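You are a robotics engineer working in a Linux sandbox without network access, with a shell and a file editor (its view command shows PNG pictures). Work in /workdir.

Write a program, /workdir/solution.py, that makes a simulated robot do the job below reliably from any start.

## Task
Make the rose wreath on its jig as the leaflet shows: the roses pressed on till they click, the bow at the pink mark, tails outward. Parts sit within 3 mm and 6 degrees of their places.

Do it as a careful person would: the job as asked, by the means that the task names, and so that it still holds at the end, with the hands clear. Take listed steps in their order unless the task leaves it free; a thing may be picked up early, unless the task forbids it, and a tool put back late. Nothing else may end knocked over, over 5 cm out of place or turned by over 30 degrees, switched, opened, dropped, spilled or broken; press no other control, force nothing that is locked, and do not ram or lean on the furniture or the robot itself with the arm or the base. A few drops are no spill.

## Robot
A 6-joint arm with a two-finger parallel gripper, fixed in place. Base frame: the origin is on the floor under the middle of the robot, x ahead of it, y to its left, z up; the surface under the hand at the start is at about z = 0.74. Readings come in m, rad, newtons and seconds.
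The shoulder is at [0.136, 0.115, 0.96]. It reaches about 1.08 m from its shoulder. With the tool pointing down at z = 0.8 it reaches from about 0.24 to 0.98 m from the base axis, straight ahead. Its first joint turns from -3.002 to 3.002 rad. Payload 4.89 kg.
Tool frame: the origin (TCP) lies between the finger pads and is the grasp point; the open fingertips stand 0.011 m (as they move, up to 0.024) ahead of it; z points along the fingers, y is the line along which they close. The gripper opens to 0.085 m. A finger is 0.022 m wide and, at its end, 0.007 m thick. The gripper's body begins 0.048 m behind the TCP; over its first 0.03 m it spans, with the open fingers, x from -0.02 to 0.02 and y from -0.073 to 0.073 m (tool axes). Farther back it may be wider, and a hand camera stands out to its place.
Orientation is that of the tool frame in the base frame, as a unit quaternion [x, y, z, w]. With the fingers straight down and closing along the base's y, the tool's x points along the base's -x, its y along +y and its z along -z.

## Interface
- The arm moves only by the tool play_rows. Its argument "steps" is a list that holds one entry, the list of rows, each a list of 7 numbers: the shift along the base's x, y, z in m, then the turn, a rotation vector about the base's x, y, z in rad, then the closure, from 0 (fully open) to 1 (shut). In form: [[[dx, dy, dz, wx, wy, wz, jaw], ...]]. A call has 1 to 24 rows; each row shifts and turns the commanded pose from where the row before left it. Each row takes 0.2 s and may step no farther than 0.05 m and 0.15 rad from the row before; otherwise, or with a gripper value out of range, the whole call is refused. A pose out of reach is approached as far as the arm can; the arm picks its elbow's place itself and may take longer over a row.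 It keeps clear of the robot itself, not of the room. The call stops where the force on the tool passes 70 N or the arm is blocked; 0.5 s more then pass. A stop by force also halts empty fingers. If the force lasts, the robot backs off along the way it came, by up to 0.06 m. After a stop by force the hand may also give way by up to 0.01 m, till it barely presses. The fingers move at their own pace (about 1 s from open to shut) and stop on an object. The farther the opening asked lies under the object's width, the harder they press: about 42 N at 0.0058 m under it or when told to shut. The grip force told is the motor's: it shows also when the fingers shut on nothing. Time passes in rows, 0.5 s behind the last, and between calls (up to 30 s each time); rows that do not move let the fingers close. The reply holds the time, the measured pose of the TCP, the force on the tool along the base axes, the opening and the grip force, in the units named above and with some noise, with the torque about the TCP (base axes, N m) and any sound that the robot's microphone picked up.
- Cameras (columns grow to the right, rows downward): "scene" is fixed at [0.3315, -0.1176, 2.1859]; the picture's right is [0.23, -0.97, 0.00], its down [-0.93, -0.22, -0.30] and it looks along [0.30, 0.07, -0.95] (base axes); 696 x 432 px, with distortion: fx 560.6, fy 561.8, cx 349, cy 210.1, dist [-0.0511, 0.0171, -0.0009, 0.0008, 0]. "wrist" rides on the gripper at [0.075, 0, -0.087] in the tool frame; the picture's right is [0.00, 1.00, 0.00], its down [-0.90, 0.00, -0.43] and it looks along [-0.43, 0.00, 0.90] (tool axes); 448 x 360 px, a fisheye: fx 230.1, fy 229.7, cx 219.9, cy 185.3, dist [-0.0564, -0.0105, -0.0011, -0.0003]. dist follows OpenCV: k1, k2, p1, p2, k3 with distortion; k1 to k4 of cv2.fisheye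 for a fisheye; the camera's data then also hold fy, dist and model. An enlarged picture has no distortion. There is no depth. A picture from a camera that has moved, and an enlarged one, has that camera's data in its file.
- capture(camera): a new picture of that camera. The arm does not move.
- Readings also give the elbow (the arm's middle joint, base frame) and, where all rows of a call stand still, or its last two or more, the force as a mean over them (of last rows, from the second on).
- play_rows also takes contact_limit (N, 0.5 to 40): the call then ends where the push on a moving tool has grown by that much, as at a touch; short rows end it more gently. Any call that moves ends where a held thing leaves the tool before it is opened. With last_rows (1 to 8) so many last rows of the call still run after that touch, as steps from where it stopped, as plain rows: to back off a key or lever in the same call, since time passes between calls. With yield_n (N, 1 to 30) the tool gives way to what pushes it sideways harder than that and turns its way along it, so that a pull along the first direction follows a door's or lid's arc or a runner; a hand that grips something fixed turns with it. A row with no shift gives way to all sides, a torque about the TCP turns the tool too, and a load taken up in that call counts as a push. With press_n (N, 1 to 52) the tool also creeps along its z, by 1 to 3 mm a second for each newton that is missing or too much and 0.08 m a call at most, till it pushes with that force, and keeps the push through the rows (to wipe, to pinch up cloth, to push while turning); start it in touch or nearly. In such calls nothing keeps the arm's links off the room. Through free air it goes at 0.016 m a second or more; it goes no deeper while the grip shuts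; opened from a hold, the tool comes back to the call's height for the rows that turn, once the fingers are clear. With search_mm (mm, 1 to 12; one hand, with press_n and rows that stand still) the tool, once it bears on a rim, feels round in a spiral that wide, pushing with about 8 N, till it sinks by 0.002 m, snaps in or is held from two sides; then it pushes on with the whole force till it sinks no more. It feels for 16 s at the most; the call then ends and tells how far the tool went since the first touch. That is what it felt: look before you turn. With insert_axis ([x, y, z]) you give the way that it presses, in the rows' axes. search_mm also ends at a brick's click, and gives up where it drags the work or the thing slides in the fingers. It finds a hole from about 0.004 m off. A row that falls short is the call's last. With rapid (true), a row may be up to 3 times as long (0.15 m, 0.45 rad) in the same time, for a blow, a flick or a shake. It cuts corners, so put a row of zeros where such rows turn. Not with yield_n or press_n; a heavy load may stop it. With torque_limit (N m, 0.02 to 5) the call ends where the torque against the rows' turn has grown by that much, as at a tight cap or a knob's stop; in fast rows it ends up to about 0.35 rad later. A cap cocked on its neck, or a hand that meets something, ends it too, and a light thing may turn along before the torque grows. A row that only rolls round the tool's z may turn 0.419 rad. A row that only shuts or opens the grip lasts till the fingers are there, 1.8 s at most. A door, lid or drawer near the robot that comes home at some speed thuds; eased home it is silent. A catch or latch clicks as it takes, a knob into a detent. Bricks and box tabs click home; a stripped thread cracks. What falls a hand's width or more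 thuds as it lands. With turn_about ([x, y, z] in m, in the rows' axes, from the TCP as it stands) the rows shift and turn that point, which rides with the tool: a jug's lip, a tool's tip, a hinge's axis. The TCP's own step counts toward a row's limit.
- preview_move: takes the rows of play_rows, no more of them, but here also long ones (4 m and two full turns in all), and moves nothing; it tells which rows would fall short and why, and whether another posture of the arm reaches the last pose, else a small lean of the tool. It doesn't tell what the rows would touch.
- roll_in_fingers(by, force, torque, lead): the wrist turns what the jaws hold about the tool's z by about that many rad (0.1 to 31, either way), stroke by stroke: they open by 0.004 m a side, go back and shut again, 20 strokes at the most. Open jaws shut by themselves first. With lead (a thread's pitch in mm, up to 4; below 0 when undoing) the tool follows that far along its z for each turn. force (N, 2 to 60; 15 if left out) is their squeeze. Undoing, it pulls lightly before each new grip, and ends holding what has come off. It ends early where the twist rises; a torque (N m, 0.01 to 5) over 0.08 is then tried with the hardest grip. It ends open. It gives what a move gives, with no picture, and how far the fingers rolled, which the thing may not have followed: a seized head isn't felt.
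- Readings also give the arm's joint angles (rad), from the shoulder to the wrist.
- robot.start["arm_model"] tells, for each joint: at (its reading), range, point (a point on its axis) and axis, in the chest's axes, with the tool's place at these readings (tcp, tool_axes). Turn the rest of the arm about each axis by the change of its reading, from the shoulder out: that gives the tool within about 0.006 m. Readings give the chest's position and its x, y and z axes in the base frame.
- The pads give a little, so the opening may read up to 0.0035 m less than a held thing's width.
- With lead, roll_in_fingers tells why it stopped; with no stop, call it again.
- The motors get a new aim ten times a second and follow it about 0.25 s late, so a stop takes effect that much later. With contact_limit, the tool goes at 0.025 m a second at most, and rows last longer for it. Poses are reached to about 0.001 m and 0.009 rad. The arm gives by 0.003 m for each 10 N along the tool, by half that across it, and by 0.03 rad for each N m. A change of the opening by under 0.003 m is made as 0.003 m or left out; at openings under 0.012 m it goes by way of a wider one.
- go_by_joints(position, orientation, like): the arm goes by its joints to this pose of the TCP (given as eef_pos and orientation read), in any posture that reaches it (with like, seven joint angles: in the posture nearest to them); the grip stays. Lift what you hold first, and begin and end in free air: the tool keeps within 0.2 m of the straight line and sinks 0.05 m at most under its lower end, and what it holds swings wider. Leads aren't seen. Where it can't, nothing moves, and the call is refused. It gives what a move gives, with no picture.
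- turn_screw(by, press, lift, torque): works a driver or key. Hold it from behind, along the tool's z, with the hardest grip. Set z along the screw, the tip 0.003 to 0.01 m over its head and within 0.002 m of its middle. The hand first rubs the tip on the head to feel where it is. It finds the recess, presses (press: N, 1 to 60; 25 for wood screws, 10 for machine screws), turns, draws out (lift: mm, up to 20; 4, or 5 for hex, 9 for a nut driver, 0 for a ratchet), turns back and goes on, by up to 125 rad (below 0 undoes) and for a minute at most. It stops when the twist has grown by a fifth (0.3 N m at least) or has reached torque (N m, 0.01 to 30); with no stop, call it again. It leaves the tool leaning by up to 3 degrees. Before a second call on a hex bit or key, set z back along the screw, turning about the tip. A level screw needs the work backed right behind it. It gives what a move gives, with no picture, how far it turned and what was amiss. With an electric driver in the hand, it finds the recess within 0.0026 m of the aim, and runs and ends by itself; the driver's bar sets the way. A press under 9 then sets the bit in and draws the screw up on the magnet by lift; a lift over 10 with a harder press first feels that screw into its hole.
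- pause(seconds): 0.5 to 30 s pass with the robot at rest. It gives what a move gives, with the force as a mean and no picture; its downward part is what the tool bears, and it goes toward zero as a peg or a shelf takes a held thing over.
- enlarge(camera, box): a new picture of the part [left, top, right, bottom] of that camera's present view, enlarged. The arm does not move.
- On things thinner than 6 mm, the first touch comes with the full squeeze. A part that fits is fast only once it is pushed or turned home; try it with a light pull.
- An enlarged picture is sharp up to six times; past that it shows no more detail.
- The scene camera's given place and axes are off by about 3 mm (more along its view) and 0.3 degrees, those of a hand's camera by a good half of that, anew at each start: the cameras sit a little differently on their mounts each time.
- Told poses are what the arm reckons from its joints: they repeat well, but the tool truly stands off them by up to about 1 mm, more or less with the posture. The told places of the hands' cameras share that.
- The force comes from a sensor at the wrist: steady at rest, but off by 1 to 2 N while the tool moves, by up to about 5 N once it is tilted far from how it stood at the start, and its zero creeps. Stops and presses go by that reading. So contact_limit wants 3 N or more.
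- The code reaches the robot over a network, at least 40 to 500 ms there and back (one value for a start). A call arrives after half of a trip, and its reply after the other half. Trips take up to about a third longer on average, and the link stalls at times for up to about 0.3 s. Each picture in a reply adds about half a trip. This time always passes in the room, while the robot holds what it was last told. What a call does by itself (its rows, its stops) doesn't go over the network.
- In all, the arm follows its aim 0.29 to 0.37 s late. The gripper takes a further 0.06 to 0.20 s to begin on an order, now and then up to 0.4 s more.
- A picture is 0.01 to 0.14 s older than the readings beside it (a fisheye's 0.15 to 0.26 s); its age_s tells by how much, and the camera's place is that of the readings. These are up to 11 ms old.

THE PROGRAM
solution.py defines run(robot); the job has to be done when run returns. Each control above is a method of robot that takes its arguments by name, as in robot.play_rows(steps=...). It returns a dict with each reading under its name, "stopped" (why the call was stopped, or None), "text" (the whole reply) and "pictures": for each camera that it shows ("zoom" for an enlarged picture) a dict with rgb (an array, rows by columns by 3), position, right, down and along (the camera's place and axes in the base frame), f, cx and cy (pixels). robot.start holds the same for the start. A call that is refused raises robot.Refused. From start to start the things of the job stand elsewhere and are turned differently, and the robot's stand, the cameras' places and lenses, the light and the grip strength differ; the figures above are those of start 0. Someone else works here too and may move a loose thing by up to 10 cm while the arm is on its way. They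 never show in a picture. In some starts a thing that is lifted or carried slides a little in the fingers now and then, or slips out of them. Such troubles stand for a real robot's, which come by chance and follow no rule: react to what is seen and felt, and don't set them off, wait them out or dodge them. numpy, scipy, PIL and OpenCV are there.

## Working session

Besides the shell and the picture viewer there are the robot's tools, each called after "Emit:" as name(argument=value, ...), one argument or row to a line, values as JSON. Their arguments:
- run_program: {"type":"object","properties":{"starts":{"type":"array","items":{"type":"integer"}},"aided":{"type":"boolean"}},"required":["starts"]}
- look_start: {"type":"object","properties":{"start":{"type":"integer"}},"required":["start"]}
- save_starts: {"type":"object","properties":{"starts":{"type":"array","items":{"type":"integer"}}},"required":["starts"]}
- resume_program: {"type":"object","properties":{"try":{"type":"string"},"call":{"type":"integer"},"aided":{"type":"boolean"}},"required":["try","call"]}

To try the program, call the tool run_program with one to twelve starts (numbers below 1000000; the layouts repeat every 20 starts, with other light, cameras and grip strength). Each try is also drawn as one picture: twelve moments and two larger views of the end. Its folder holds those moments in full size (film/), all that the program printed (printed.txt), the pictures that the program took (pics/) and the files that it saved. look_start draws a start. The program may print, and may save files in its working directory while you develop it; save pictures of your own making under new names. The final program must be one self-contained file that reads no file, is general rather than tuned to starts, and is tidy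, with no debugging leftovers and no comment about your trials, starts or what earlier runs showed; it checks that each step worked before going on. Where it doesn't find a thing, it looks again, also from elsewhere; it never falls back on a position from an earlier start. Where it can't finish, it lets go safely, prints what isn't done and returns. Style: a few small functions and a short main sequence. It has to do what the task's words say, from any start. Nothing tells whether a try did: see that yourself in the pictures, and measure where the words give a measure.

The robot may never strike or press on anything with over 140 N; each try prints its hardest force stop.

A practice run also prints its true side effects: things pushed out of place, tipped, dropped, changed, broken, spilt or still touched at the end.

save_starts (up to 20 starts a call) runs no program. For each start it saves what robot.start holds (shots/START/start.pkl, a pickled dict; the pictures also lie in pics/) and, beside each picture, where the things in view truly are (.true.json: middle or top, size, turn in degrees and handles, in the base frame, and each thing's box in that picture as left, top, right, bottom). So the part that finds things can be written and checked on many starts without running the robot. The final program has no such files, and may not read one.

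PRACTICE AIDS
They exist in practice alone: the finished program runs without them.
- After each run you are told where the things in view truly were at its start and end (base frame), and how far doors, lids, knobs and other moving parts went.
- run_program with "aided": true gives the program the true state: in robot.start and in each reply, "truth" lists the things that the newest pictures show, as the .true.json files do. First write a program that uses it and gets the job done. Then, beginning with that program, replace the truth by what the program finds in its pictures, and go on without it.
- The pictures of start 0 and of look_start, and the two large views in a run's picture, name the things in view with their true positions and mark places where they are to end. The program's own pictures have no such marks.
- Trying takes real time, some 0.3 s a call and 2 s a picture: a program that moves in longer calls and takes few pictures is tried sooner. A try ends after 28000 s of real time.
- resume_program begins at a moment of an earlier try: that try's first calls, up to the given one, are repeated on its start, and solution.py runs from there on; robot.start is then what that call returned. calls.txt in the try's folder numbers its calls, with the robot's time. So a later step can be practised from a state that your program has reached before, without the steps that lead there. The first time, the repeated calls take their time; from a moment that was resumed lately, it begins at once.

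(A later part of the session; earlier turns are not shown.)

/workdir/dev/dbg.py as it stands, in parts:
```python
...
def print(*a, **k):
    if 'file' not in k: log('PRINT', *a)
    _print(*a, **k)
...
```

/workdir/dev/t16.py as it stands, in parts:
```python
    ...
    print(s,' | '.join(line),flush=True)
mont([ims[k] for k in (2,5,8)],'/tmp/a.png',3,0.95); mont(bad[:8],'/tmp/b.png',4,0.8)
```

View /tmp/a.png

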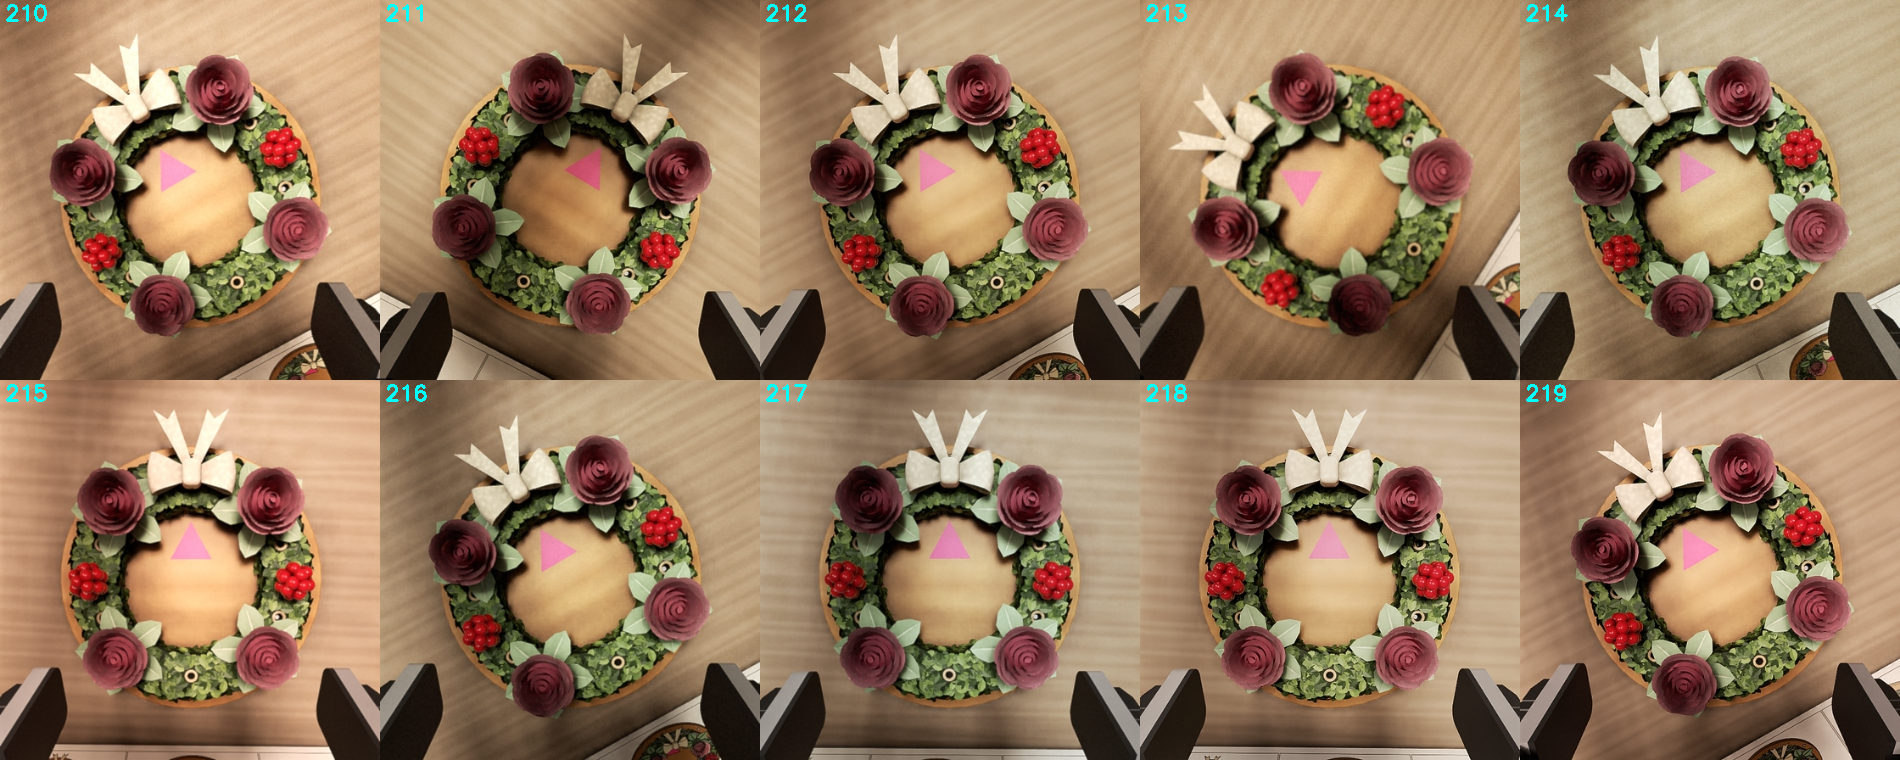

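```bash
cd /workdir; head -5 runs/019_start210/calls.txt | cut -c1-200; for s in 210 211 212 213 214 215 216 217 218 219; do echo $s snaps $(grep -c snap runs/019_start$s/calls.txt) thuds $(grep -c thud runs/019_start$s/calls.txt); done; cmp solution.py solution_019.py.bak
```

```text
1 3.3 s play_rows
2 3.5 s enlarge
3 5.6 s play_rows
4 5.8 s enlarge
5 10.0 s play_rows
210 snaps 0 thuds 0
211 snaps 0 thuds 0
212 snaps 0 thuds 0
213 snaps 0 thuds 0
214 snaps 0 thuds 0
215 snaps 0 thuds 0
216 snaps 0 thuds 0
217 snaps 0 thuds 0
218 snaps 0 thuds 0
219 snaps 0 thuds 0
```

Emit:
run_program(
  starts=[200,201,202,203,204,205,206,207,208,209],
)

```text
start 200: the program ran to its end; ended at 1309 s after 646 calls; force stops 0; side effects: none; picture: runs/020_start200/film.png
truly, at the start (base frame, m): dowelled boxwood arc middle [0.647, 0.173, 0.763], turned 1.0 degrees; plain boxwood arc middle [0.766, 0.19, 0.751], turned 3.0 degrees; dowelled boxwood arc middle [0.493, -0.221, 0.763], turned 11.0 degrees; plain boxwood arc middle [0.68, -0.325, 0.751], turned 9.0 degrees; leaf collar middle [0.865, 0.146, 0.746], turned -97.0 degrees; leaf collar middle [0.998, 0.259, 0.746], turned 0.0 degrees; leaf collar middle [0.816, -0.312, 0.746], turned -3.0 degrees; leaf collar middle [0.919, -0.364, 0.746], turned -5.0 degrees; berry pick middle [0.939, 0.208, 0.752], turned -154.0 degrees; berry pick middle [0.749, 0.371, 0.756], turned -83.0 degrees; bow pick middle [0.805, -0.496, 0.773], turned -72.0 degrees; rose head middle [0.515, 0.15, 0.761], turned 41.0 degrees; rose head middle [0.556, 0.345, 0.761], turned -165.0 degrees; rose head middle [0.531, -0.378, 0.761], turned -32.0 degrees; rose head middle [0.917, -0.471, 0.761], turned 33.0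 degrees
truly, at the end (base frame, m): dowelled boxwood arc middle [0.76, 0.024, 0.775], turned 90.0 degrees; plain boxwood arc middle [0.833, -0.05, 0.763], turned 0.0 degrees; dowelled boxwood arc middle [0.759, -0.124, 0.775], turned -90.0 degrees; plain boxwood arc middle [0.686, -0.05, 0.763], turned 180.0 degrees; leaf collar middle [0.822, 0.008, 0.78], turned -90.0 degrees; leaf collar middle [0.699, 0.016, 0.78], turned 54.0 degrees; leaf collar middle [0.826, -0.113, 0.78], turned -18.0 degrees; leaf collar middle [0.696, -0.116, 0.78], turned -91.0 degrees; berry pick middle [0.76, 0.038, 0.784], turned 149.0 degrees; berry pick middle [0.759, -0.138, 0.784], turned -180.0 degrees; bow pick middle [0.651, -0.05, 0.779], turned -90.0 degrees; rose head middle [0.822, 0.013, 0.807], turned 58.0 degrees; rose head middle [0.697, 0.012, 0.807], turned -61.0 degrees; rose head middle [0.697, -0.113, 0.807], turned -102.0 degrees; rose head middle [0.822, -0.112, 0.807], turned 11.0 degrees; leaflet middle [1.03, -0.056, 0.873], turned -91.0 degrees
The wreath is made.

start 201: the program ran to its end; ended at 1337 s after 617 calls; force stops 0; side effects: none; picture: runs/020_start201/film.png
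truly, at the start (base frame, m): dowelled boxwood arc middle [0.692, 0.234, 0.763], turned -31.0 degrees; plain boxwood arc middle [0.496, 0.229, 0.751], turned 35.0 degrees; dowelled boxwood arc middle [0.522, -0.103, 0.763], turned 76.0 degrees; plain boxwood arc middle [0.472, -0.297, 0.751], turned 12.0 degrees; leaf collar middle [0.839, 0.173, 0.746], turned -103.0 degrees; leaf collar middle [0.913, 0.334, 0.746], turned -78.0 degrees; leaf collar middle [0.77, -0.315, 0.746], turned -56.0 degrees; leaf collar middle [0.91, -0.319, 0.746], turned -41.0 degrees; berry pick middle [0.776, 0.207, 0.756], turned -8.0 degrees; berry pick middle [0.994, 0.372, 0.756], turned 175.0 degrees; bow pick middle [0.773, -0.475, 0.773], turned -71.0 degrees; rose head middle [0.559, 0.387, 0.761], turned -142.0 degrees; rose head middle [0.711, 0.432, 0.761], turned -123.0 degrees; rose head middle [0.644, -0.39, 0.761], turned -164.0 degrees; rose head middle [0.63, -0.224, 0.761], turned -154.0 degrees
truly, at the end (base frame, m): dowelled boxwood arc middle [0.759, 0.074, 0.775], turned 90.0 degrees; plain boxwood arc middle [0.833, 0.0, 0.763], turned 0.0 degrees; dowelled boxwood arc middle [0.759, -0.074, 0.775], turned -90.0 degrees; plain boxwood arc middle [0.686, 0.0, 0.763], turned -180.0 degrees; leaf collar middle [0.7, 0.061, 0.78], turned -18.0 degrees; leaf collar middle [0.821, 0.058, 0.78], turned -90.0 degrees; leaf collar middle [0.826, -0.064, 0.78], turned -18.0 degrees; leaf collar middle [0.693, -0.063, 0.78], turned -162.0 degrees; berry pick middle [0.759, 0.088, 0.784], turned -160.0 degrees; berry pick middle [0.759, -0.088, 0.784], turned 180.0 degrees; bow pick middle [0.651, 0.0, 0.779], turned -91.0 degrees; rose head middle [0.822, 0.063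, 0.807], turned -143.0 degrees; rose head middle [0.697, 0.062, 0.807], turned -32.0 degrees; rose head middle [0.697, -0.062, 0.807], turned 125.0 degrees; rose head middle [0.822, -0.063, 0.807], turned -154.0 degrees; leaflet middle [1.023, 0.022, 0.873], turned -90.0 degrees
Trying again: the berry pick has moved.
The wreath is made.

start 202: the program ran to its end; ended at 1494 s after 702 calls; force stops 0; side effects: none; picture: runs/020_start202/film.png
truly, at the start (base frame, m): dowelled boxwood arc middle [0.557, 0.222, 0.763], turned -129.0 degrees; plain boxwood arc middle [0.614, 0.052, 0.751], turned -88.0 degrees; dowelled boxwood arc middle [0.592, -0.147, 0.763], turned -38.0 degrees; plain boxwood arc middle [0.78, -0.24, 0.751], turned 5.0 degrees; leaf collar middle [0.987, 0.336, 0.746], turned -29.0 degrees; leaf collar middle [0.766, 0.284, 0.746], turned 10.0 degrees; leaf collar middle [0.896, -0.226, 0.746], turned -14.0 degrees; leaf collar middle [1.085, -0.279, 0.746], turned 112.0 degrees; berry pick middle [0.78, 0.407, 0.756], turned 37.0 degrees; berry pick middle [0.824, 0.339, 0.756], turned -78.0 degrees; bow pick middle [0.93, -0.465, 0.773], turned -64.0 degrees; rose head middle [0.647, 0.476, 0.761], turned -26.0 degrees; rose head middle [0.889, 0.185, 0.761], turned 108.0 degrees; rose head middle [0.735, -0.4, 0.761], turned -74.0 degrees; rose head middle [0.625, -0.387, 0.761], turned -49.0 degrees
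truly, at the end (base frame, m): dowelled boxwood arc middle [0.809, 0.073, 0.775], turned 90.0 degrees; plain boxwood arc middle [0.883, 0.001, 0.763], turned 0.0 degrees; dowelled boxwood arc middle [0.81, -0.074, 0.775], turned -90.0 degrees; plain boxwood arc middle [0.736, 0.0, 0.763], turned -180.0 degrees; leaf collar middle [0.875, 0.061, 0.78], turned -18.0 degrees; leaf collar middle [0.744, 0.065, 0.78], turned 127.0 degrees; leaf collar middle [0.876, -0.064, 0.78], turned -20.0 degrees; leaf collar middle [0.751, -0.064, 0.78], turned -19.0 degrees; berry pick middle [0.809, 0.088, 0.784], turned -30.0 degrees; berry pick middle [0.81, -0.089, 0.784], turned -179.0 degrees; bow pick middle [0.701, -0.001, 0.779], turned -89.0 degrees; rose head middle [0.747, 0.062, 0.807], turned 44.0 degrees; rose head middle [0.872, 0.062, 0.807], turned 133.0 degrees; rose head middle [0.747, -0.063, 0.807], turned -164.0 degrees; rose head middle [0.872, -0.062, 0.807], turned -33.0 degrees; leaflet middle [1.082, 0.036, 0.873], turned -91.0 degrees
Trying again: the dowelled arc has moved.
The wreath is made.

start 203: the program ran to its end; ended at 1492 s after 722 calls; force stops 0; side effects: none; picture: runs/020_start203/film.png
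truly, at the start (base frame, m): dowelled boxwood arc middle [0.588, 0.149, 0.763], turned 128.0 degrees; plain boxwood arc middle [0.747, 0.166, 0.751], turned -4.0 degrees; dowelled boxwood arc middle [0.51, -0.096, 0.763], turned -119.0 degrees; plain boxwood arc middle [0.561, -0.282, 0.751], turned 78.0 degrees; leaf collar middle [0.86, 0.133, 0.746], turned -85.0 degrees; leaf collar middle [0.977, 0.184, 0.746], turned 157.0 degrees; leaf collar middle [0.868, -0.305, 0.746], turned -40.0 degrees; leaf collar middle [0.975, -0.503, 0.746], turned 77.0 degrees; berry pick middle [0.885, 0.41, 0.756], turned -139.0 degrees; berry pick middle [0.907, 0.257, 0.756], turned 147.0 degrees; bow pick middle [0.822, -0.505, 0.773], turned -105.0 degrees; rose head middle [0.593, 0.34, 0.761], turned 157.0 degrees; rose head middle [0.762, 0.37, 0.761], turned 110.0 degrees; rose head middle [0.75, -0.362, 0.761], turned 120.0 degrees; rose head middle [0.518, -0.537, 0.761], turned -167.0 degrees
truly, at the end (base frame, m): dowelled boxwood arc middle [0.759, -0.026, 0.775], turned 90.0 degrees; plain boxwood arc middle [0.833, -0.1, 0.763], turned 0.0 degrees; dowelled boxwood arc middle [0.759, -0.174, 0.775], turned -90.0 degrees; plain boxwood arc middle [0.685, -0.1, 0.763], turned -180.0 degrees; leaf collar middle [0.822, -0.042, 0.78], turned -91.0 degrees; leaf collar middle [0.697, -0.042, 0.78], turned -90.0 degrees; leaf collar middle [0.826, -0.163, 0.78], turned -18.0 degrees; leaf collar middle [0.701, -0.163, 0.78], turned -18.0 degrees; berry pick middle [0.759, -0.188, 0.784], turned 179.0 degrees; berry pick middle [0.759, -0.011, 0.784], turned -16.0 degrees; bow pick middle [0.651, -0.1, 0.779], turned -90.0 degrees; rose head middle [0.697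, -0.037, 0.807], turned -110.0 degrees; rose head middle [0.822, -0.037, 0.807], turned 21.0 degrees; rose head middle [0.697, -0.162, 0.807], turned 32.0 degrees; rose head middle [0.822, -0.163, 0.807], turned -132.0 degrees; leaflet middle [1.024, -0.1, 0.873], turned -90.0 degrees
Trying again: the berry pick has moved.
The wreath is made.

start 204: the program ran to its end; ended at 1418 s after 678 calls; force stops 0; side effects: none; picture: runs/020_start204/film.png
truly, at the start (base frame, m): dowelled boxwood arc middle [0.535, 0.113, 0.763], turned 120.0 degrees; plain boxwood arc middle [0.716, 0.198, 0.751], turned 0.0 degrees; dowelled boxwood arc middle [0.562, -0.248, 0.763], turned 74.0 degrees; plain boxwood arc middle [0.743, -0.337, 0.751], turned 2.0 degrees; leaf collar middle [0.872, 0.104, 0.746], turned -97.0 degrees; leaf collar middle [1.002, 0.276, 0.746], turned -11.0 degrees; leaf collar middle [0.861, -0.304, 0.746], turned -25.0 degrees; leaf collar middle [0.914, -0.437, 0.746], turned 18.0 degrees; berry pick middle [0.972, 0.177, 0.756], turned 101.0 degrees; berry pick middle [0.817, 0.199, 0.756], turned 24.0 degrees; bow pick middle [0.643, -0.402, 0.753], turned 50.0 degrees; rose head middle [0.661, 0.378, 0.761], turned -21.0 degrees; rose head middle [0.553, 0.314, 0.761], turned 67.0 degrees; rose head middle [0.675, -0.498, 0.761], turned 76.0 degrees; rose head middle [0.471, -0.36, 0.761], turned 61.0 degrees
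truly, at the end (base frame, m): dowelled boxwood arc middle [0.76, -0.026, 0.775], turned 89.0 degrees; plain boxwood arc middle [0.834, -0.1, 0.763], turned 0.0 degrees; dowelled boxwood arc middle [0.76, -0.174, 0.775], turned -91.0 degrees; plain boxwood arc middle [0.686, -0.098, 0.763], turned 180.0 degrees; leaf collar middle [0.822, -0.042, 0.78], turned -90.0 degrees; leaf collar middle [0.695, -0.033, 0.78], turned 126.0 degrees; leaf collar middle [0.826, -0.164, 0.78], turned -18.0 degrees; leaf collar middle [0.697, -0.165, 0.78], turned -91.0 degrees; berry pick middle [0.759, -0.188, 0.784], turned 169.0 degrees; berry pick middle [0.76, -0.011, 0.784], turned -16.0 degrees; bow pick middle [0.652, -0.098, 0.779], turned -89.0 degrees; rose head middle [0.822, -0.038, 0.807], turned -47.0 degrees; rose head middle [0.697, -0.036, 0.807], turned 164.0 degrees; rose head middle [0.697, -0.161, 0.807], turned 6.0 degrees; rose head middle [0.822, -0.163, 0.807], turned 84.0 degrees; leaflet middle [1.033, -0.101, 0.873], turned -91.0 degrees
The wreath is made.

start 205: the program ran to its end; ended at 1312 s after 684 calls; force stops 0; side effects: none; picture: runs/020_start205/film.png
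truly, at the start (base frame, m): dowelled boxwood arc middle [0.453, 0.125, 0.763], turned 77.0 degrees; plain boxwood arc middle [0.728, 0.175, 0.751], turned -15.0 degrees; dowelled boxwood arc middle [0.539, -0.105, 0.763], turned -162.0 degrees; plain boxwood arc middle [0.725, -0.372, 0.751], turned 10.0 degrees; leaf collar middle [0.848, 0.076, 0.746], turned -79.0 degrees; leaf collar middle [0.965, 0.211, 0.746], turned 35.0 degrees; leaf collar middle [0.844, -0.269, 0.746], turned 69.0 degrees; leaf collar middle [0.998, -0.415, 0.746], turned 107.0 degrees; berry pick middle [0.954, 0.307, 0.756], turned -71.0 degrees; berry pick middle [0.723, 0.412, 0.756], turned -110.0 degrees; bow pick middle [0.916, -0.552, 0.773], turned -126.0 degrees; rose head middle [0.603, 0.22, 0.761], turned -10.0 degrees; rose head middle [0.67, 0.339, 0.761], turned -177.0 degrees; rose head middle [0.575, -0.379, 0.761], turned -77.0 degrees; rose head middle [0.772, -0.547, 0.761], turned -161.0 degrees
truly, at the end (base frame, m): dowelled boxwood arc middle [0.759, -0.026, 0.775], turned 90.0 degrees; plain boxwood arc middle [0.686, -0.1, 0.763], turned -180.0 degrees; dowelled boxwood arc middle [0.759, -0.174, 0.775], turned -90.0 degrees; plain boxwood arc middle [0.833, -0.1, 0.763], turned 0.0 degrees; leaf collar middle [0.826, -0.039, 0.78], turned -19.0 degrees; leaf collar middle [0.695, -0.034, 0.78], turned 126.0 degrees; leaf collar middle [0.824, -0.159, 0.78], turned 54.0 degrees; leaf collar middle [0.701, -0.164, 0.78], turned -18.0 degrees; berry pick middle [0.759, -0.189, 0.784], turned -145.0 degrees; berry pick middle [0.759, -0.011, 0.784], turned 20.0 degrees; bow pick middle [0.651, -0.1, 0.779], turned -90.0 degrees; rose head middle [0.822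, -0.038, 0.807], turned 14.0 degrees; rose head middle [0.697, -0.037, 0.807], turned -73.0 degrees; rose head middle [0.697, -0.163, 0.807], turned -145.0 degrees; rose head middle [0.822, -0.163, 0.807], turned -143.0 degrees; leaflet middle [1.017, -0.095, 0.873], turned -88.0 degrees
The wreath is made.

start 206: the program ran to its end; ended at 1421 s after 654 calls; force stops 0; side effects: none; picture: runs/020_start206/film.png
truly, at the start (base frame, m): dowelled boxwood arc middle [0.585, 0.157, 0.763], turned 48.0 degrees; plain boxwood arc middle [0.789, 0.319, 0.751], turned 5.0 degrees; dowelled boxwood arc middle [0.654, -0.23, 0.763], turned -10.0 degrees; plain boxwood arc middle [0.799, -0.219, 0.751], turned 3.0 degrees; leaf collar middle [0.903, 0.251, 0.746], turned -104.0 degrees; leaf collar middle [0.9, 0.37, 0.746], turned -92.0 degrees; leaf collar middle [0.906, -0.159, 0.746], turned -1.0 degrees; leaf collar middle [0.92, -0.284, 0.746], turned -8.0 degrees; berry pick middle [0.967, 0.495, 0.756], turned 80.0 degrees; berry pick middle [0.614, 0.481, 0.756], turned 72.0 degrees; bow pick middle [1.042, -0.293, 0.753], turned 36.0 degrees; rose head middle [0.584, 0.4, 0.761], turned -149.0 degrees; rose head middle [0.732, 0.518, 0.761], turned 22.0 degrees; rose head middle [0.635, -0.043, 0.761], turned -42.0 degrees; rose head middle [0.693, -0.405, 0.761], turned -179.0 degrees
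truly, at the end (base frame, m): dowelled boxwood arc middle [0.81, 0.124, 0.775], turned 90.0 degrees; plain boxwood arc middle [0.736, 0.051, 0.763], turned 179.0 degrees; dowelled boxwood arc middle [0.809, -0.023, 0.775], turned -90.0 degrees; plain boxwood arc middle [0.883, 0.05, 0.763], turned 0.0 degrees; leaf collar middle [0.872, 0.109, 0.78], turned -90.0 degrees; leaf collar middle [0.751, 0.112, 0.78], turned -18.0 degrees; leaf collar middle [0.747, -0.016, 0.78], turned -91.0 degrees; leaf collar middle [0.876, -0.013, 0.78], turned -19.0 degrees; berry pick middle [0.809, -0.038, 0.784], turned 151.0 degrees; berry pick middle [0.81, 0.139, 0.784], turned -16.0 degrees; bow pick middle [0.702, 0.051, 0.779], turned -90.0 degrees; rose head middle [0.873, 0.113, 0.807], turned -150.0 degrees; rose head middle [0.872, -0.012, 0.807], turned -57.0 degrees; rose head middle [0.748, 0.113, 0.807], turned 94.0 degrees; rose head middle [0.747, -0.012, 0.807], turned 108.0 degrees; leaflet middle [1.08, 0.068, 0.873], turned -91.0 degrees
The wreath is made.

start 207: the program ran to its end; ended at 1600 s after 811 calls; force stops 0; side effects: none; picture: runs/020_start207/film.png
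truly, at the start (base frame, m): dowelled boxwood arc middle [0.491, 0.071, 0.763], turned 91.0 degrees; plain boxwood arc middle [0.727, 0.193, 0.751], turned 13.0 degrees; dowelled boxwood arc middle [0.452, -0.266, 0.763], turned 135.0 degrees; plain boxwood arc middle [0.735, -0.345, 0.751], turned 1.0 degrees; leaf collar middle [0.559, -0.102, 0.746], turned 111.0 degrees; leaf collar middle [0.852, 0.211, 0.746], turned -71.0 degrees; leaf collar middle [0.868, -0.305, 0.746], turned -40.0 degrees; leaf collar middle [0.933, -0.442, 0.746], turned 6.0 degrees; berry pick middle [0.89, 0.392, 0.756], turned -159.0 degrees; berry pick middle [0.676, 0.398, 0.756], turned -133.0 degrees; bow pick middle [0.934, -0.553, 0.773], turned -67.0 degrees; rose head middle [0.582, 0.289, 0.761], turned 92.0 degrees; rose head middle [1.034, 0.199, 0.761], turned -54.0 degrees; rose head middle [0.621, -0.492, 0.761], turned -149.0 degrees; rose head middle [0.705, -0.504, 0.761], turned -56.0 degrees
truly, at the end (base frame, m): dowelled boxwood arc middle [0.759, -0.027, 0.775], turned 90.0 degrees; plain boxwood arc middle [0.686, -0.1, 0.763], turned -180.0 degrees; dowelled boxwood arc middle [0.76, -0.174, 0.775], turned -90.0 degrees; plain boxwood arc middle [0.833, -0.1, 0.763], turned 0.0 degrees; leaf collar middle [0.697, -0.042, 0.78], turned -90.0 degrees; leaf collar middle [0.826, -0.039, 0.78], turned -19.0 degrees; leaf collar middle [0.826, -0.164, 0.78], turned -18.0 degrees; leaf collar middle [0.697, -0.166, 0.78], turned -91.0 degrees; berry pick middle [0.759, -0.189, 0.784], turned 111.0 degrees; berry pick middle [0.759, -0.012, 0.784], turned -15.0 degrees; bow pick middle [0.651, -0.1, 0.779], turned -90.0 degrees; rose head middle [0.697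, -0.038, 0.807], turned -161.0 degrees; rose head middle [0.822, -0.038, 0.807], turned -45.0 degrees; rose head middle [0.697, -0.163, 0.807], turned 139.0 degrees; rose head middle [0.822, -0.163, 0.807], turned -30.0 degrees; leaflet middle [1.024, -0.1, 0.873], turned -90.0 degrees
Trying again: the berry pick has slipped out.
The wreath is made.

start 208: the program ran to its end; ended at 1373 s after 655 calls; force stops 0; side effects: none; picture: runs/020_start208/film.png
truly, at the start (base frame, m): dowelled boxwood arc middle [0.657, 0.284, 0.763], turned -93.0 degrees; plain boxwood arc middle [0.574, -0.027, 0.751], turned -131.0 degrees; dowelled boxwood arc middle [0.515, -0.461, 0.763], turned 92.0 degrees; plain boxwood arc middle [0.493, -0.227, 0.751], turned 40.0 degrees; leaf collar middle [0.773, 0.048, 0.746], turned -154.0 degrees; leaf collar middle [0.526, 0.142, 0.746], turned 47.0 degrees; leaf collar middle [0.747, -0.349, 0.746], turned -41.0 degrees; leaf collar middle [0.9, -0.503, 0.746], turned 16.0 degrees; berry pick middle [0.892, 0.028, 0.756], turned 153.0 degrees; berry pick middle [0.849, 0.33, 0.756], turned -89.0 degrees; bow pick middle [0.723, -0.53, 0.773], turned -119.0 degrees; rose head middle [0.844, 0.157, 0.761], turned 129.0 degrees; rose head middle [1.04, 0.235, 0.761], turned 20.0 degrees; rose head middle [0.607, -0.609, 0.761], turned 8.0 degrees; rose head middle [0.711, -0.628, 0.761], turned 82.0 degrees
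truly, at the end (base frame, m): dowelled boxwood arc middle [0.759, -0.076, 0.775], turned 89.0 degrees; plain boxwood arc middle [0.685, -0.15, 0.763], turned -180.0 degrees; dowelled boxwood arc middle [0.759, -0.224, 0.775], turned -90.0 degrees; plain boxwood arc middle [0.833, -0.151, 0.763], turned 0.0 degrees; leaf collar middle [0.821, -0.093, 0.78], turned -90.0 degrees; leaf collar middle [0.693, -0.088, 0.78], turned -162.0 degrees; leaf collar middle [0.826, -0.214, 0.78], turned -18.0 degrees; leaf collar middle [0.697, -0.216, 0.78], turned -91.0 degrees; berry pick middle [0.759, -0.062, 0.784], turned -1.0 degrees; berry pick middle [0.759, -0.239, 0.784], turned 178.0 degrees; bow pick middle [0.651, -0.149, 0.779], turned -91.0 degrees; rose head middle [0.822, -0.088, 0.807], turned 160.0 degrees; rose head middle [0.697, -0.087, 0.807], turned 129.0 degrees; rose head middle [0.822, -0.213, 0.807], turned 32.0 degrees; rose head middle [0.697, -0.213, 0.807], turned 15.0 degrees; leaflet middle [1.024, -0.15, 0.873], turned -90.0 degrees
The wreath is made.

start 209: the program ran to its end; ended at 1557 s after 726 calls; force stops 0; side effects: none; picture: runs/020_start209/film.png
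truly, at the start (base frame, m): dowelled boxwood arc middle [0.554, 0.441, 0.763], turned -96.0 degrees; plain boxwood arc middle [0.503, 0.22, 0.751], turned -61.0 degrees; dowelled boxwood arc middle [0.649, -0.058, 0.763], turned -6.0 degrees; plain boxwood arc middle [0.746, -0.062, 0.751], turned 0.0 degrees; leaf collar middle [0.841, 0.408, 0.746], turned -100.0 degrees; leaf collar middle [0.766, 0.532, 0.746], turned -6.0 degrees; leaf collar middle [0.981, -0.077, 0.746], turned 151.0 degrees; leaf collar middle [0.856, -0.136, 0.746], turned 63.0 degrees; berry pick middle [0.954, 0.481, 0.756], turned 22.0 degrees; berry pick middle [0.556, 0.641, 0.756], turned -2.0 degrees; bow pick middle [0.606, -0.225, 0.753], turned 14.0 degrees; rose head middle [0.719, 0.654, 0.761], turned -62.0 degrees; rose head middle [0.747, 0.397, 0.761], turned 78.0 degrees; rose head middle [0.989, -0.239, 0.761], turned 178.0 degrees; rose head middle [0.515, -0.007, 0.761], turned 173.0 degrees
truly, at the end (base frame, m): dowelled boxwood arc middle [0.759, 0.274, 0.775], turned 90.0 degrees; plain boxwood arc middle [0.686, 0.2, 0.763], turned -180.0 degrees; dowelled boxwood arc middle [0.759, 0.126, 0.775], turned -90.0 degrees; plain boxwood arc middle [0.833, 0.2, 0.763], turned 0.0 degrees; leaf collar middle [0.821, 0.258, 0.78], turned -91.0 degrees; leaf collar middle [0.699, 0.265, 0.78], turned 54.0 degrees; leaf collar middle [0.699, 0.141, 0.78], turned 54.0 degrees; leaf collar middle [0.824, 0.141, 0.78], turned 54.0 degrees; berry pick middle [0.759, 0.289, 0.784], turned -24.0 degrees; berry pick middle [0.759, 0.111, 0.784], turned 180.0 degrees; bow pick middle [0.651, 0.2, 0.779], turned -90.0 degrees; rose head middle [0.697, 0.263, 0.807], turned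 62.0 degrees; rose head middle [0.822, 0.263, 0.807], turned 93.0 degrees; rose head middle [0.697, 0.138, 0.807], turned 11.0 degrees; rose head middle [0.822, 0.137, 0.807], turned 168.0 degrees; leaflet middle [1.027, 0.217, 0.873], turned -91.0 degrees
Trying again: the leaf collar has slipped out.
Trying again: the rose has slipped out.
The wreath is made.
```

```bash
cd /workdir
python - <<'E'
import glob,cv2,numpy as np
ims=[]
for s in range(200,210):
    f=sorted(glob.glob(f'/workdir/runs/020_start{s}/pics/*zoom*.png'))
    im=cv2.imread(f[-3]); im=cv2.resize(im,(340,340)); cv2.putText(im,str(s),(5,20),0,0.7,(255,255,0),2); ims.append(im)
cv2.imwrite('/tmp/a.png',np.vstack([np.hstack(ims[:5]),np.hstack(ims[5:])]))
ims=[]
for r in ('020_start200','020_start206','020_start209','019_start213','019_start215','019_start218'):
    f=sorted(glob.glob(f'/workdir/runs/{r}/pics/*zoom*.png'))
    im=cv2.imread(f[7]); print(im.shape); h=im.shape[0]; ims.append(cv2.resize(im[:int(h*0.62)],(760,380),interpolation=cv2.INTER_CUBIC))
cv2.imwrite('/tmp/b.png',np.vstack([np.hstack(ims[i:i+2]) for i in (0,2,4)]))
E
```

```text
(448, 448, 3)
(448, 448, 3)
(448, 448, 3)
(448, 448, 3)
(448, 448, 3)
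(448, 448, 3)
```

View /tmp/a.png

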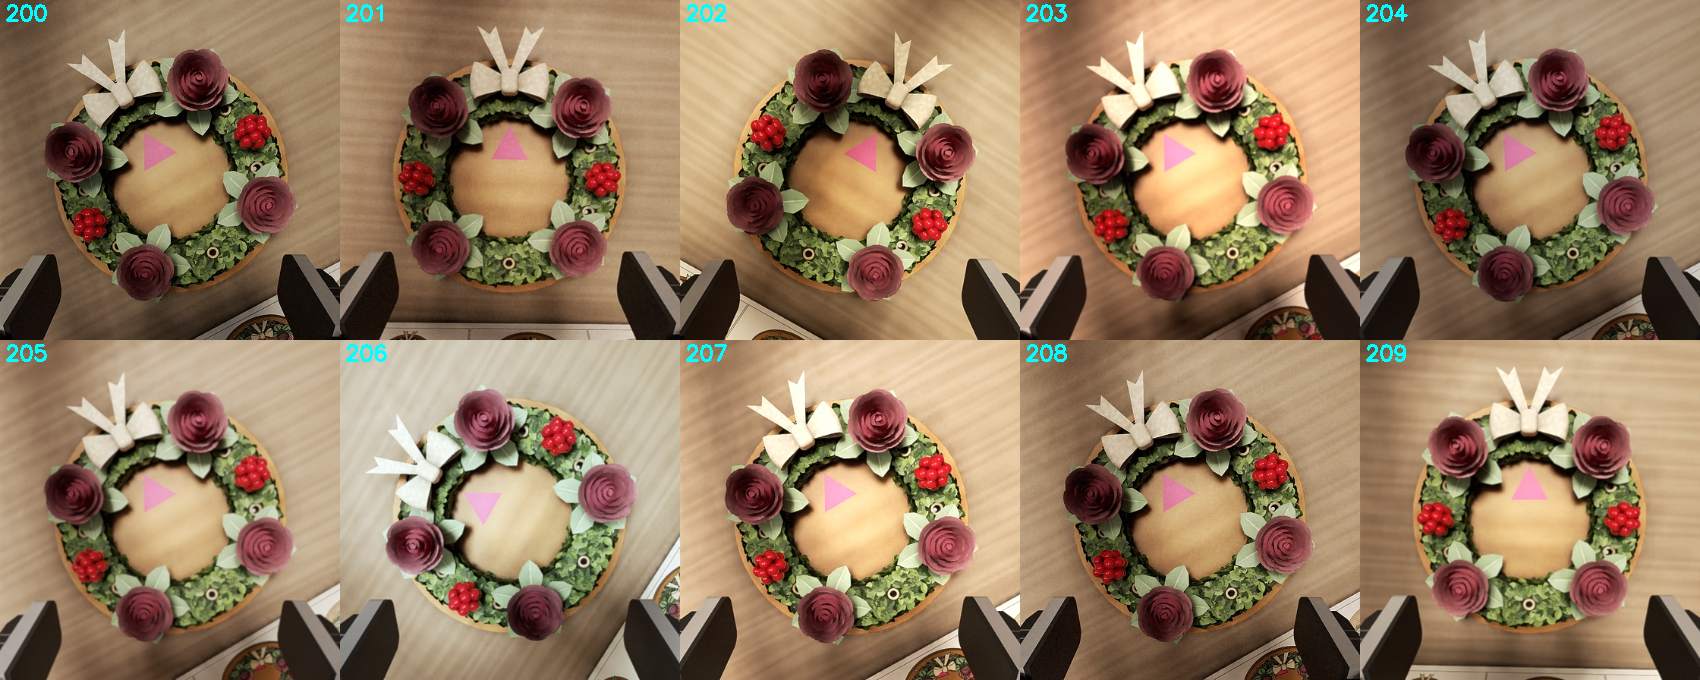

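View /tmp/b.png

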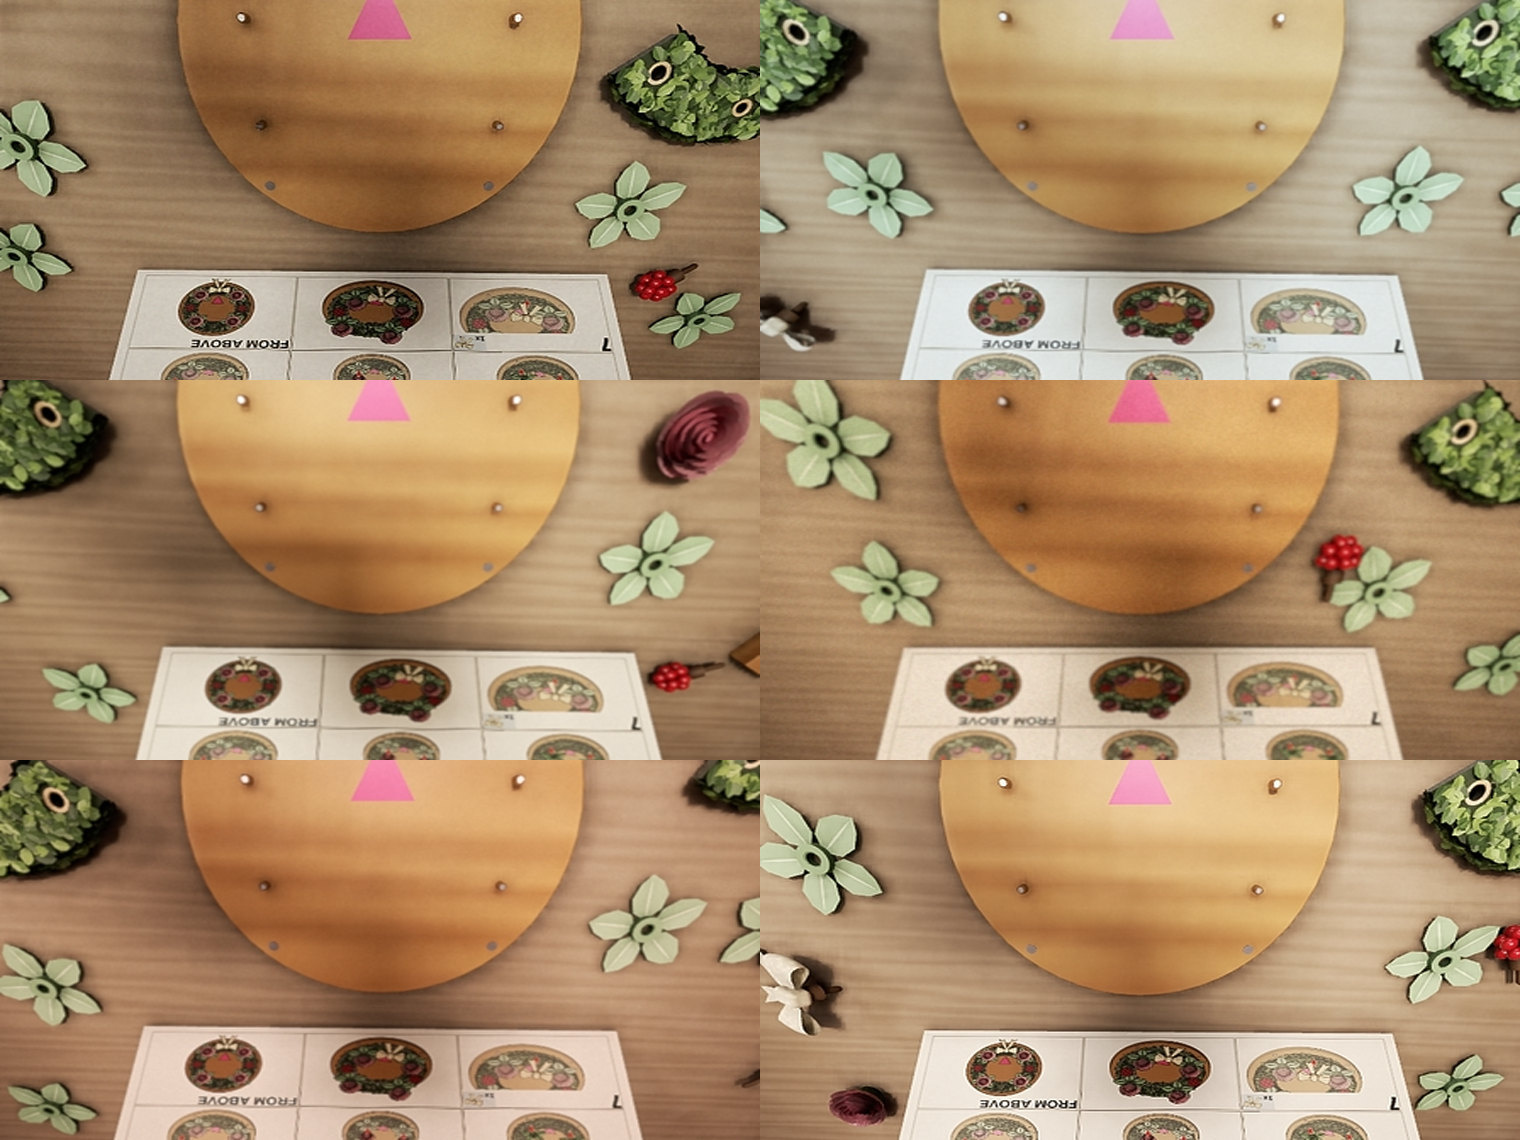

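```bash
cd /workdir; ls runs | head -30 | tr '\n' ' '; python - <<'E'
import glob,cv2,numpy as np
f=sorted(glob.glob('/workdir/runs/020_start200/pics/*zoom*.png'))
im=cv2.imread(f[7])[180:]; im=cv2.rotate(im,cv2.ROTATE_180)
cv2.imwrite('/tmp/b.png',cv2.resize(im,None,fx=3.2,fy=3.2,interpolation=cv2.INTER_LANCZOS4))
E
```

```text
002_start0 003_start0 004_start2 005_start0 005_start14 006_start0 007_start10 007_start15 007_start17 007_start18 007_start19 007_start2 007_start4 007_start5 007_start6 007_start9 008_start0 009_start0 009_start1 009_start3 010_start10 010_start14 010_start2 010_start3 010_start5 010_start6 011_start14 011_start5 011_start6 012_start6 
```

View /tmp/b.png

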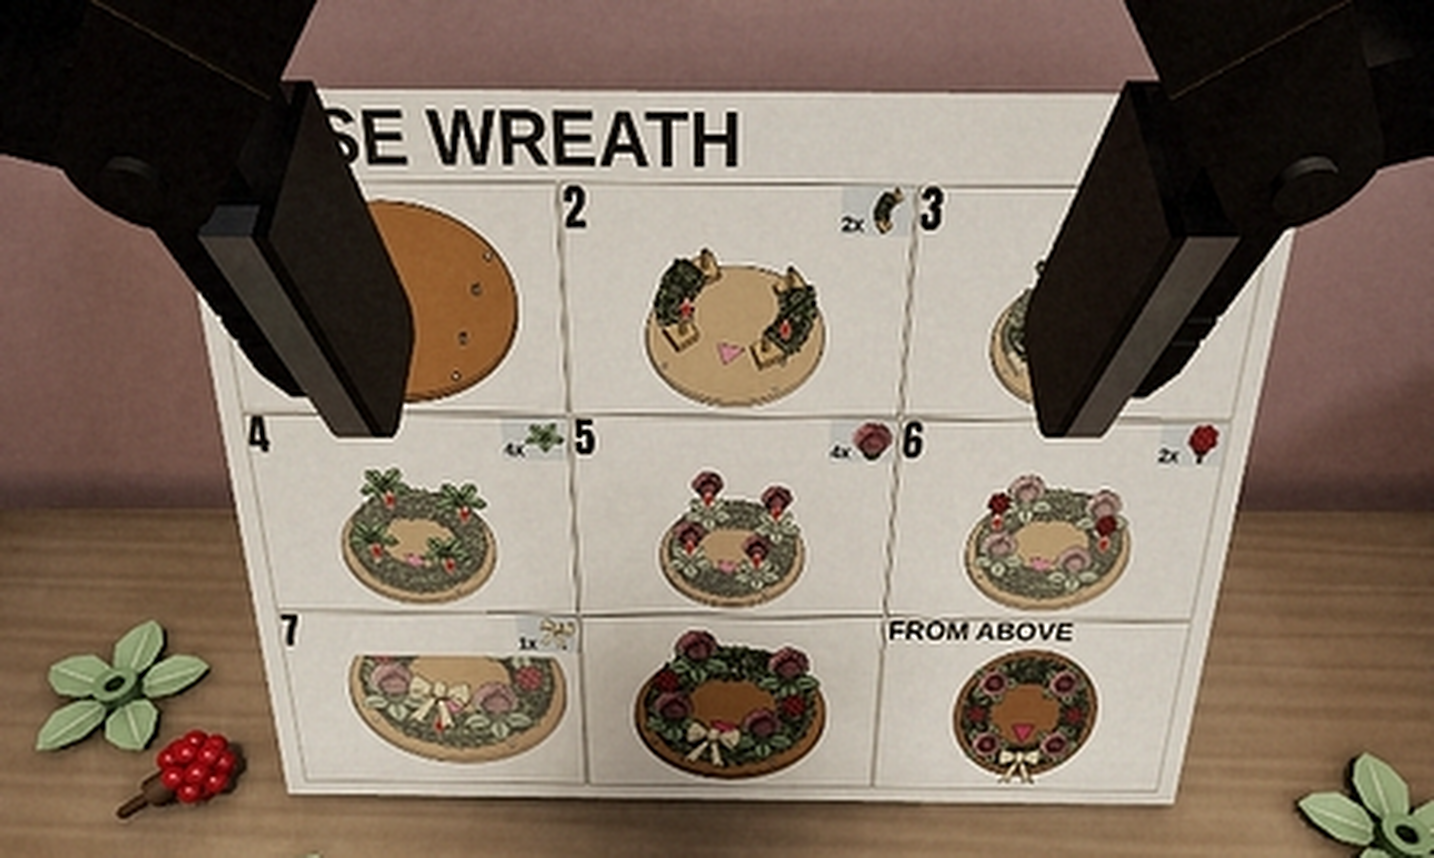

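```bash
cd /workdir; cmp solution.py solution_019.py.bak; grep -n "#" solution.py | grep -v -- "-----" | cut -c1-140; grep -n -i "trial\|debug\|TODO\|truth\|open(" solution.py; head -14 solution.py
```

```text
16:# The workplace.
23:# The robot.
590:    whole: bool = False         # whether its outline shows also where it crosses other lumps
744:ROUND = 24                      # in so many turns a round part is tried
751:# Tints against the table's, as (red against green, green against blue): their middle and their spread.
822:    depth: float                # how far the fingertips should go past the frame
823:    leans: range                # the hand's leans about the line of closing that hold, in degrees
824:    fitting: tuple = (0,)       # those with which the part can be put in its place, the best first
825:    floor: float = None         # the height in the part's frame above which the fingertips must stay
837:    colour: str                 # its layer on the table's map
838:    tints: list                 # pairs of a tint and the slice of its shapes that has it, the main one first
839:    patch: list                 # convex shapes that cover its colour on the table's map
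840:    rests: list                 # how it lies on the table about that patch's origin, the handiest first
842:    plunge: float               # how far it goes down from meeting its seat's rim to sitting
843:    alike: int                  # in how many turns about z it looks the same
844:    size: float                 # the radius of a picture that shows it
845:    perches: list = field(default_factory=list)     # other ways in which it may be found
846:    sure: float = 0.55          # the agreement of its outline that tells it from other things
847:    shapes: list = None         # convex shapes that make up its body, where its lumps don't
966:        if colour == "red":         # in deep shade a rose is all but black
970:        # The cream bow is hardly paler than the table, but full of sharp edges.
980:            if colour == "green":   # where the red is burnt out, anything looks green
1144:    opening: float              # that of the jaws as they go round it
"""Builds the rose wreath on its jig.

Everything is reckoned in the jig's frame: origin under the middle of the disc, x away from
the pink mark, y to the left, z up from the floor. Poses are 4 x 4 matrices, lengths metres.
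"""
from contextlib import suppress
from dataclasses import dataclass, field, replace
from functools import cached_property
from itertools import product

import cv2
import numpy as np
from scipy.optimize import least_squares
from scipy.spatial.transform import Rotation
```

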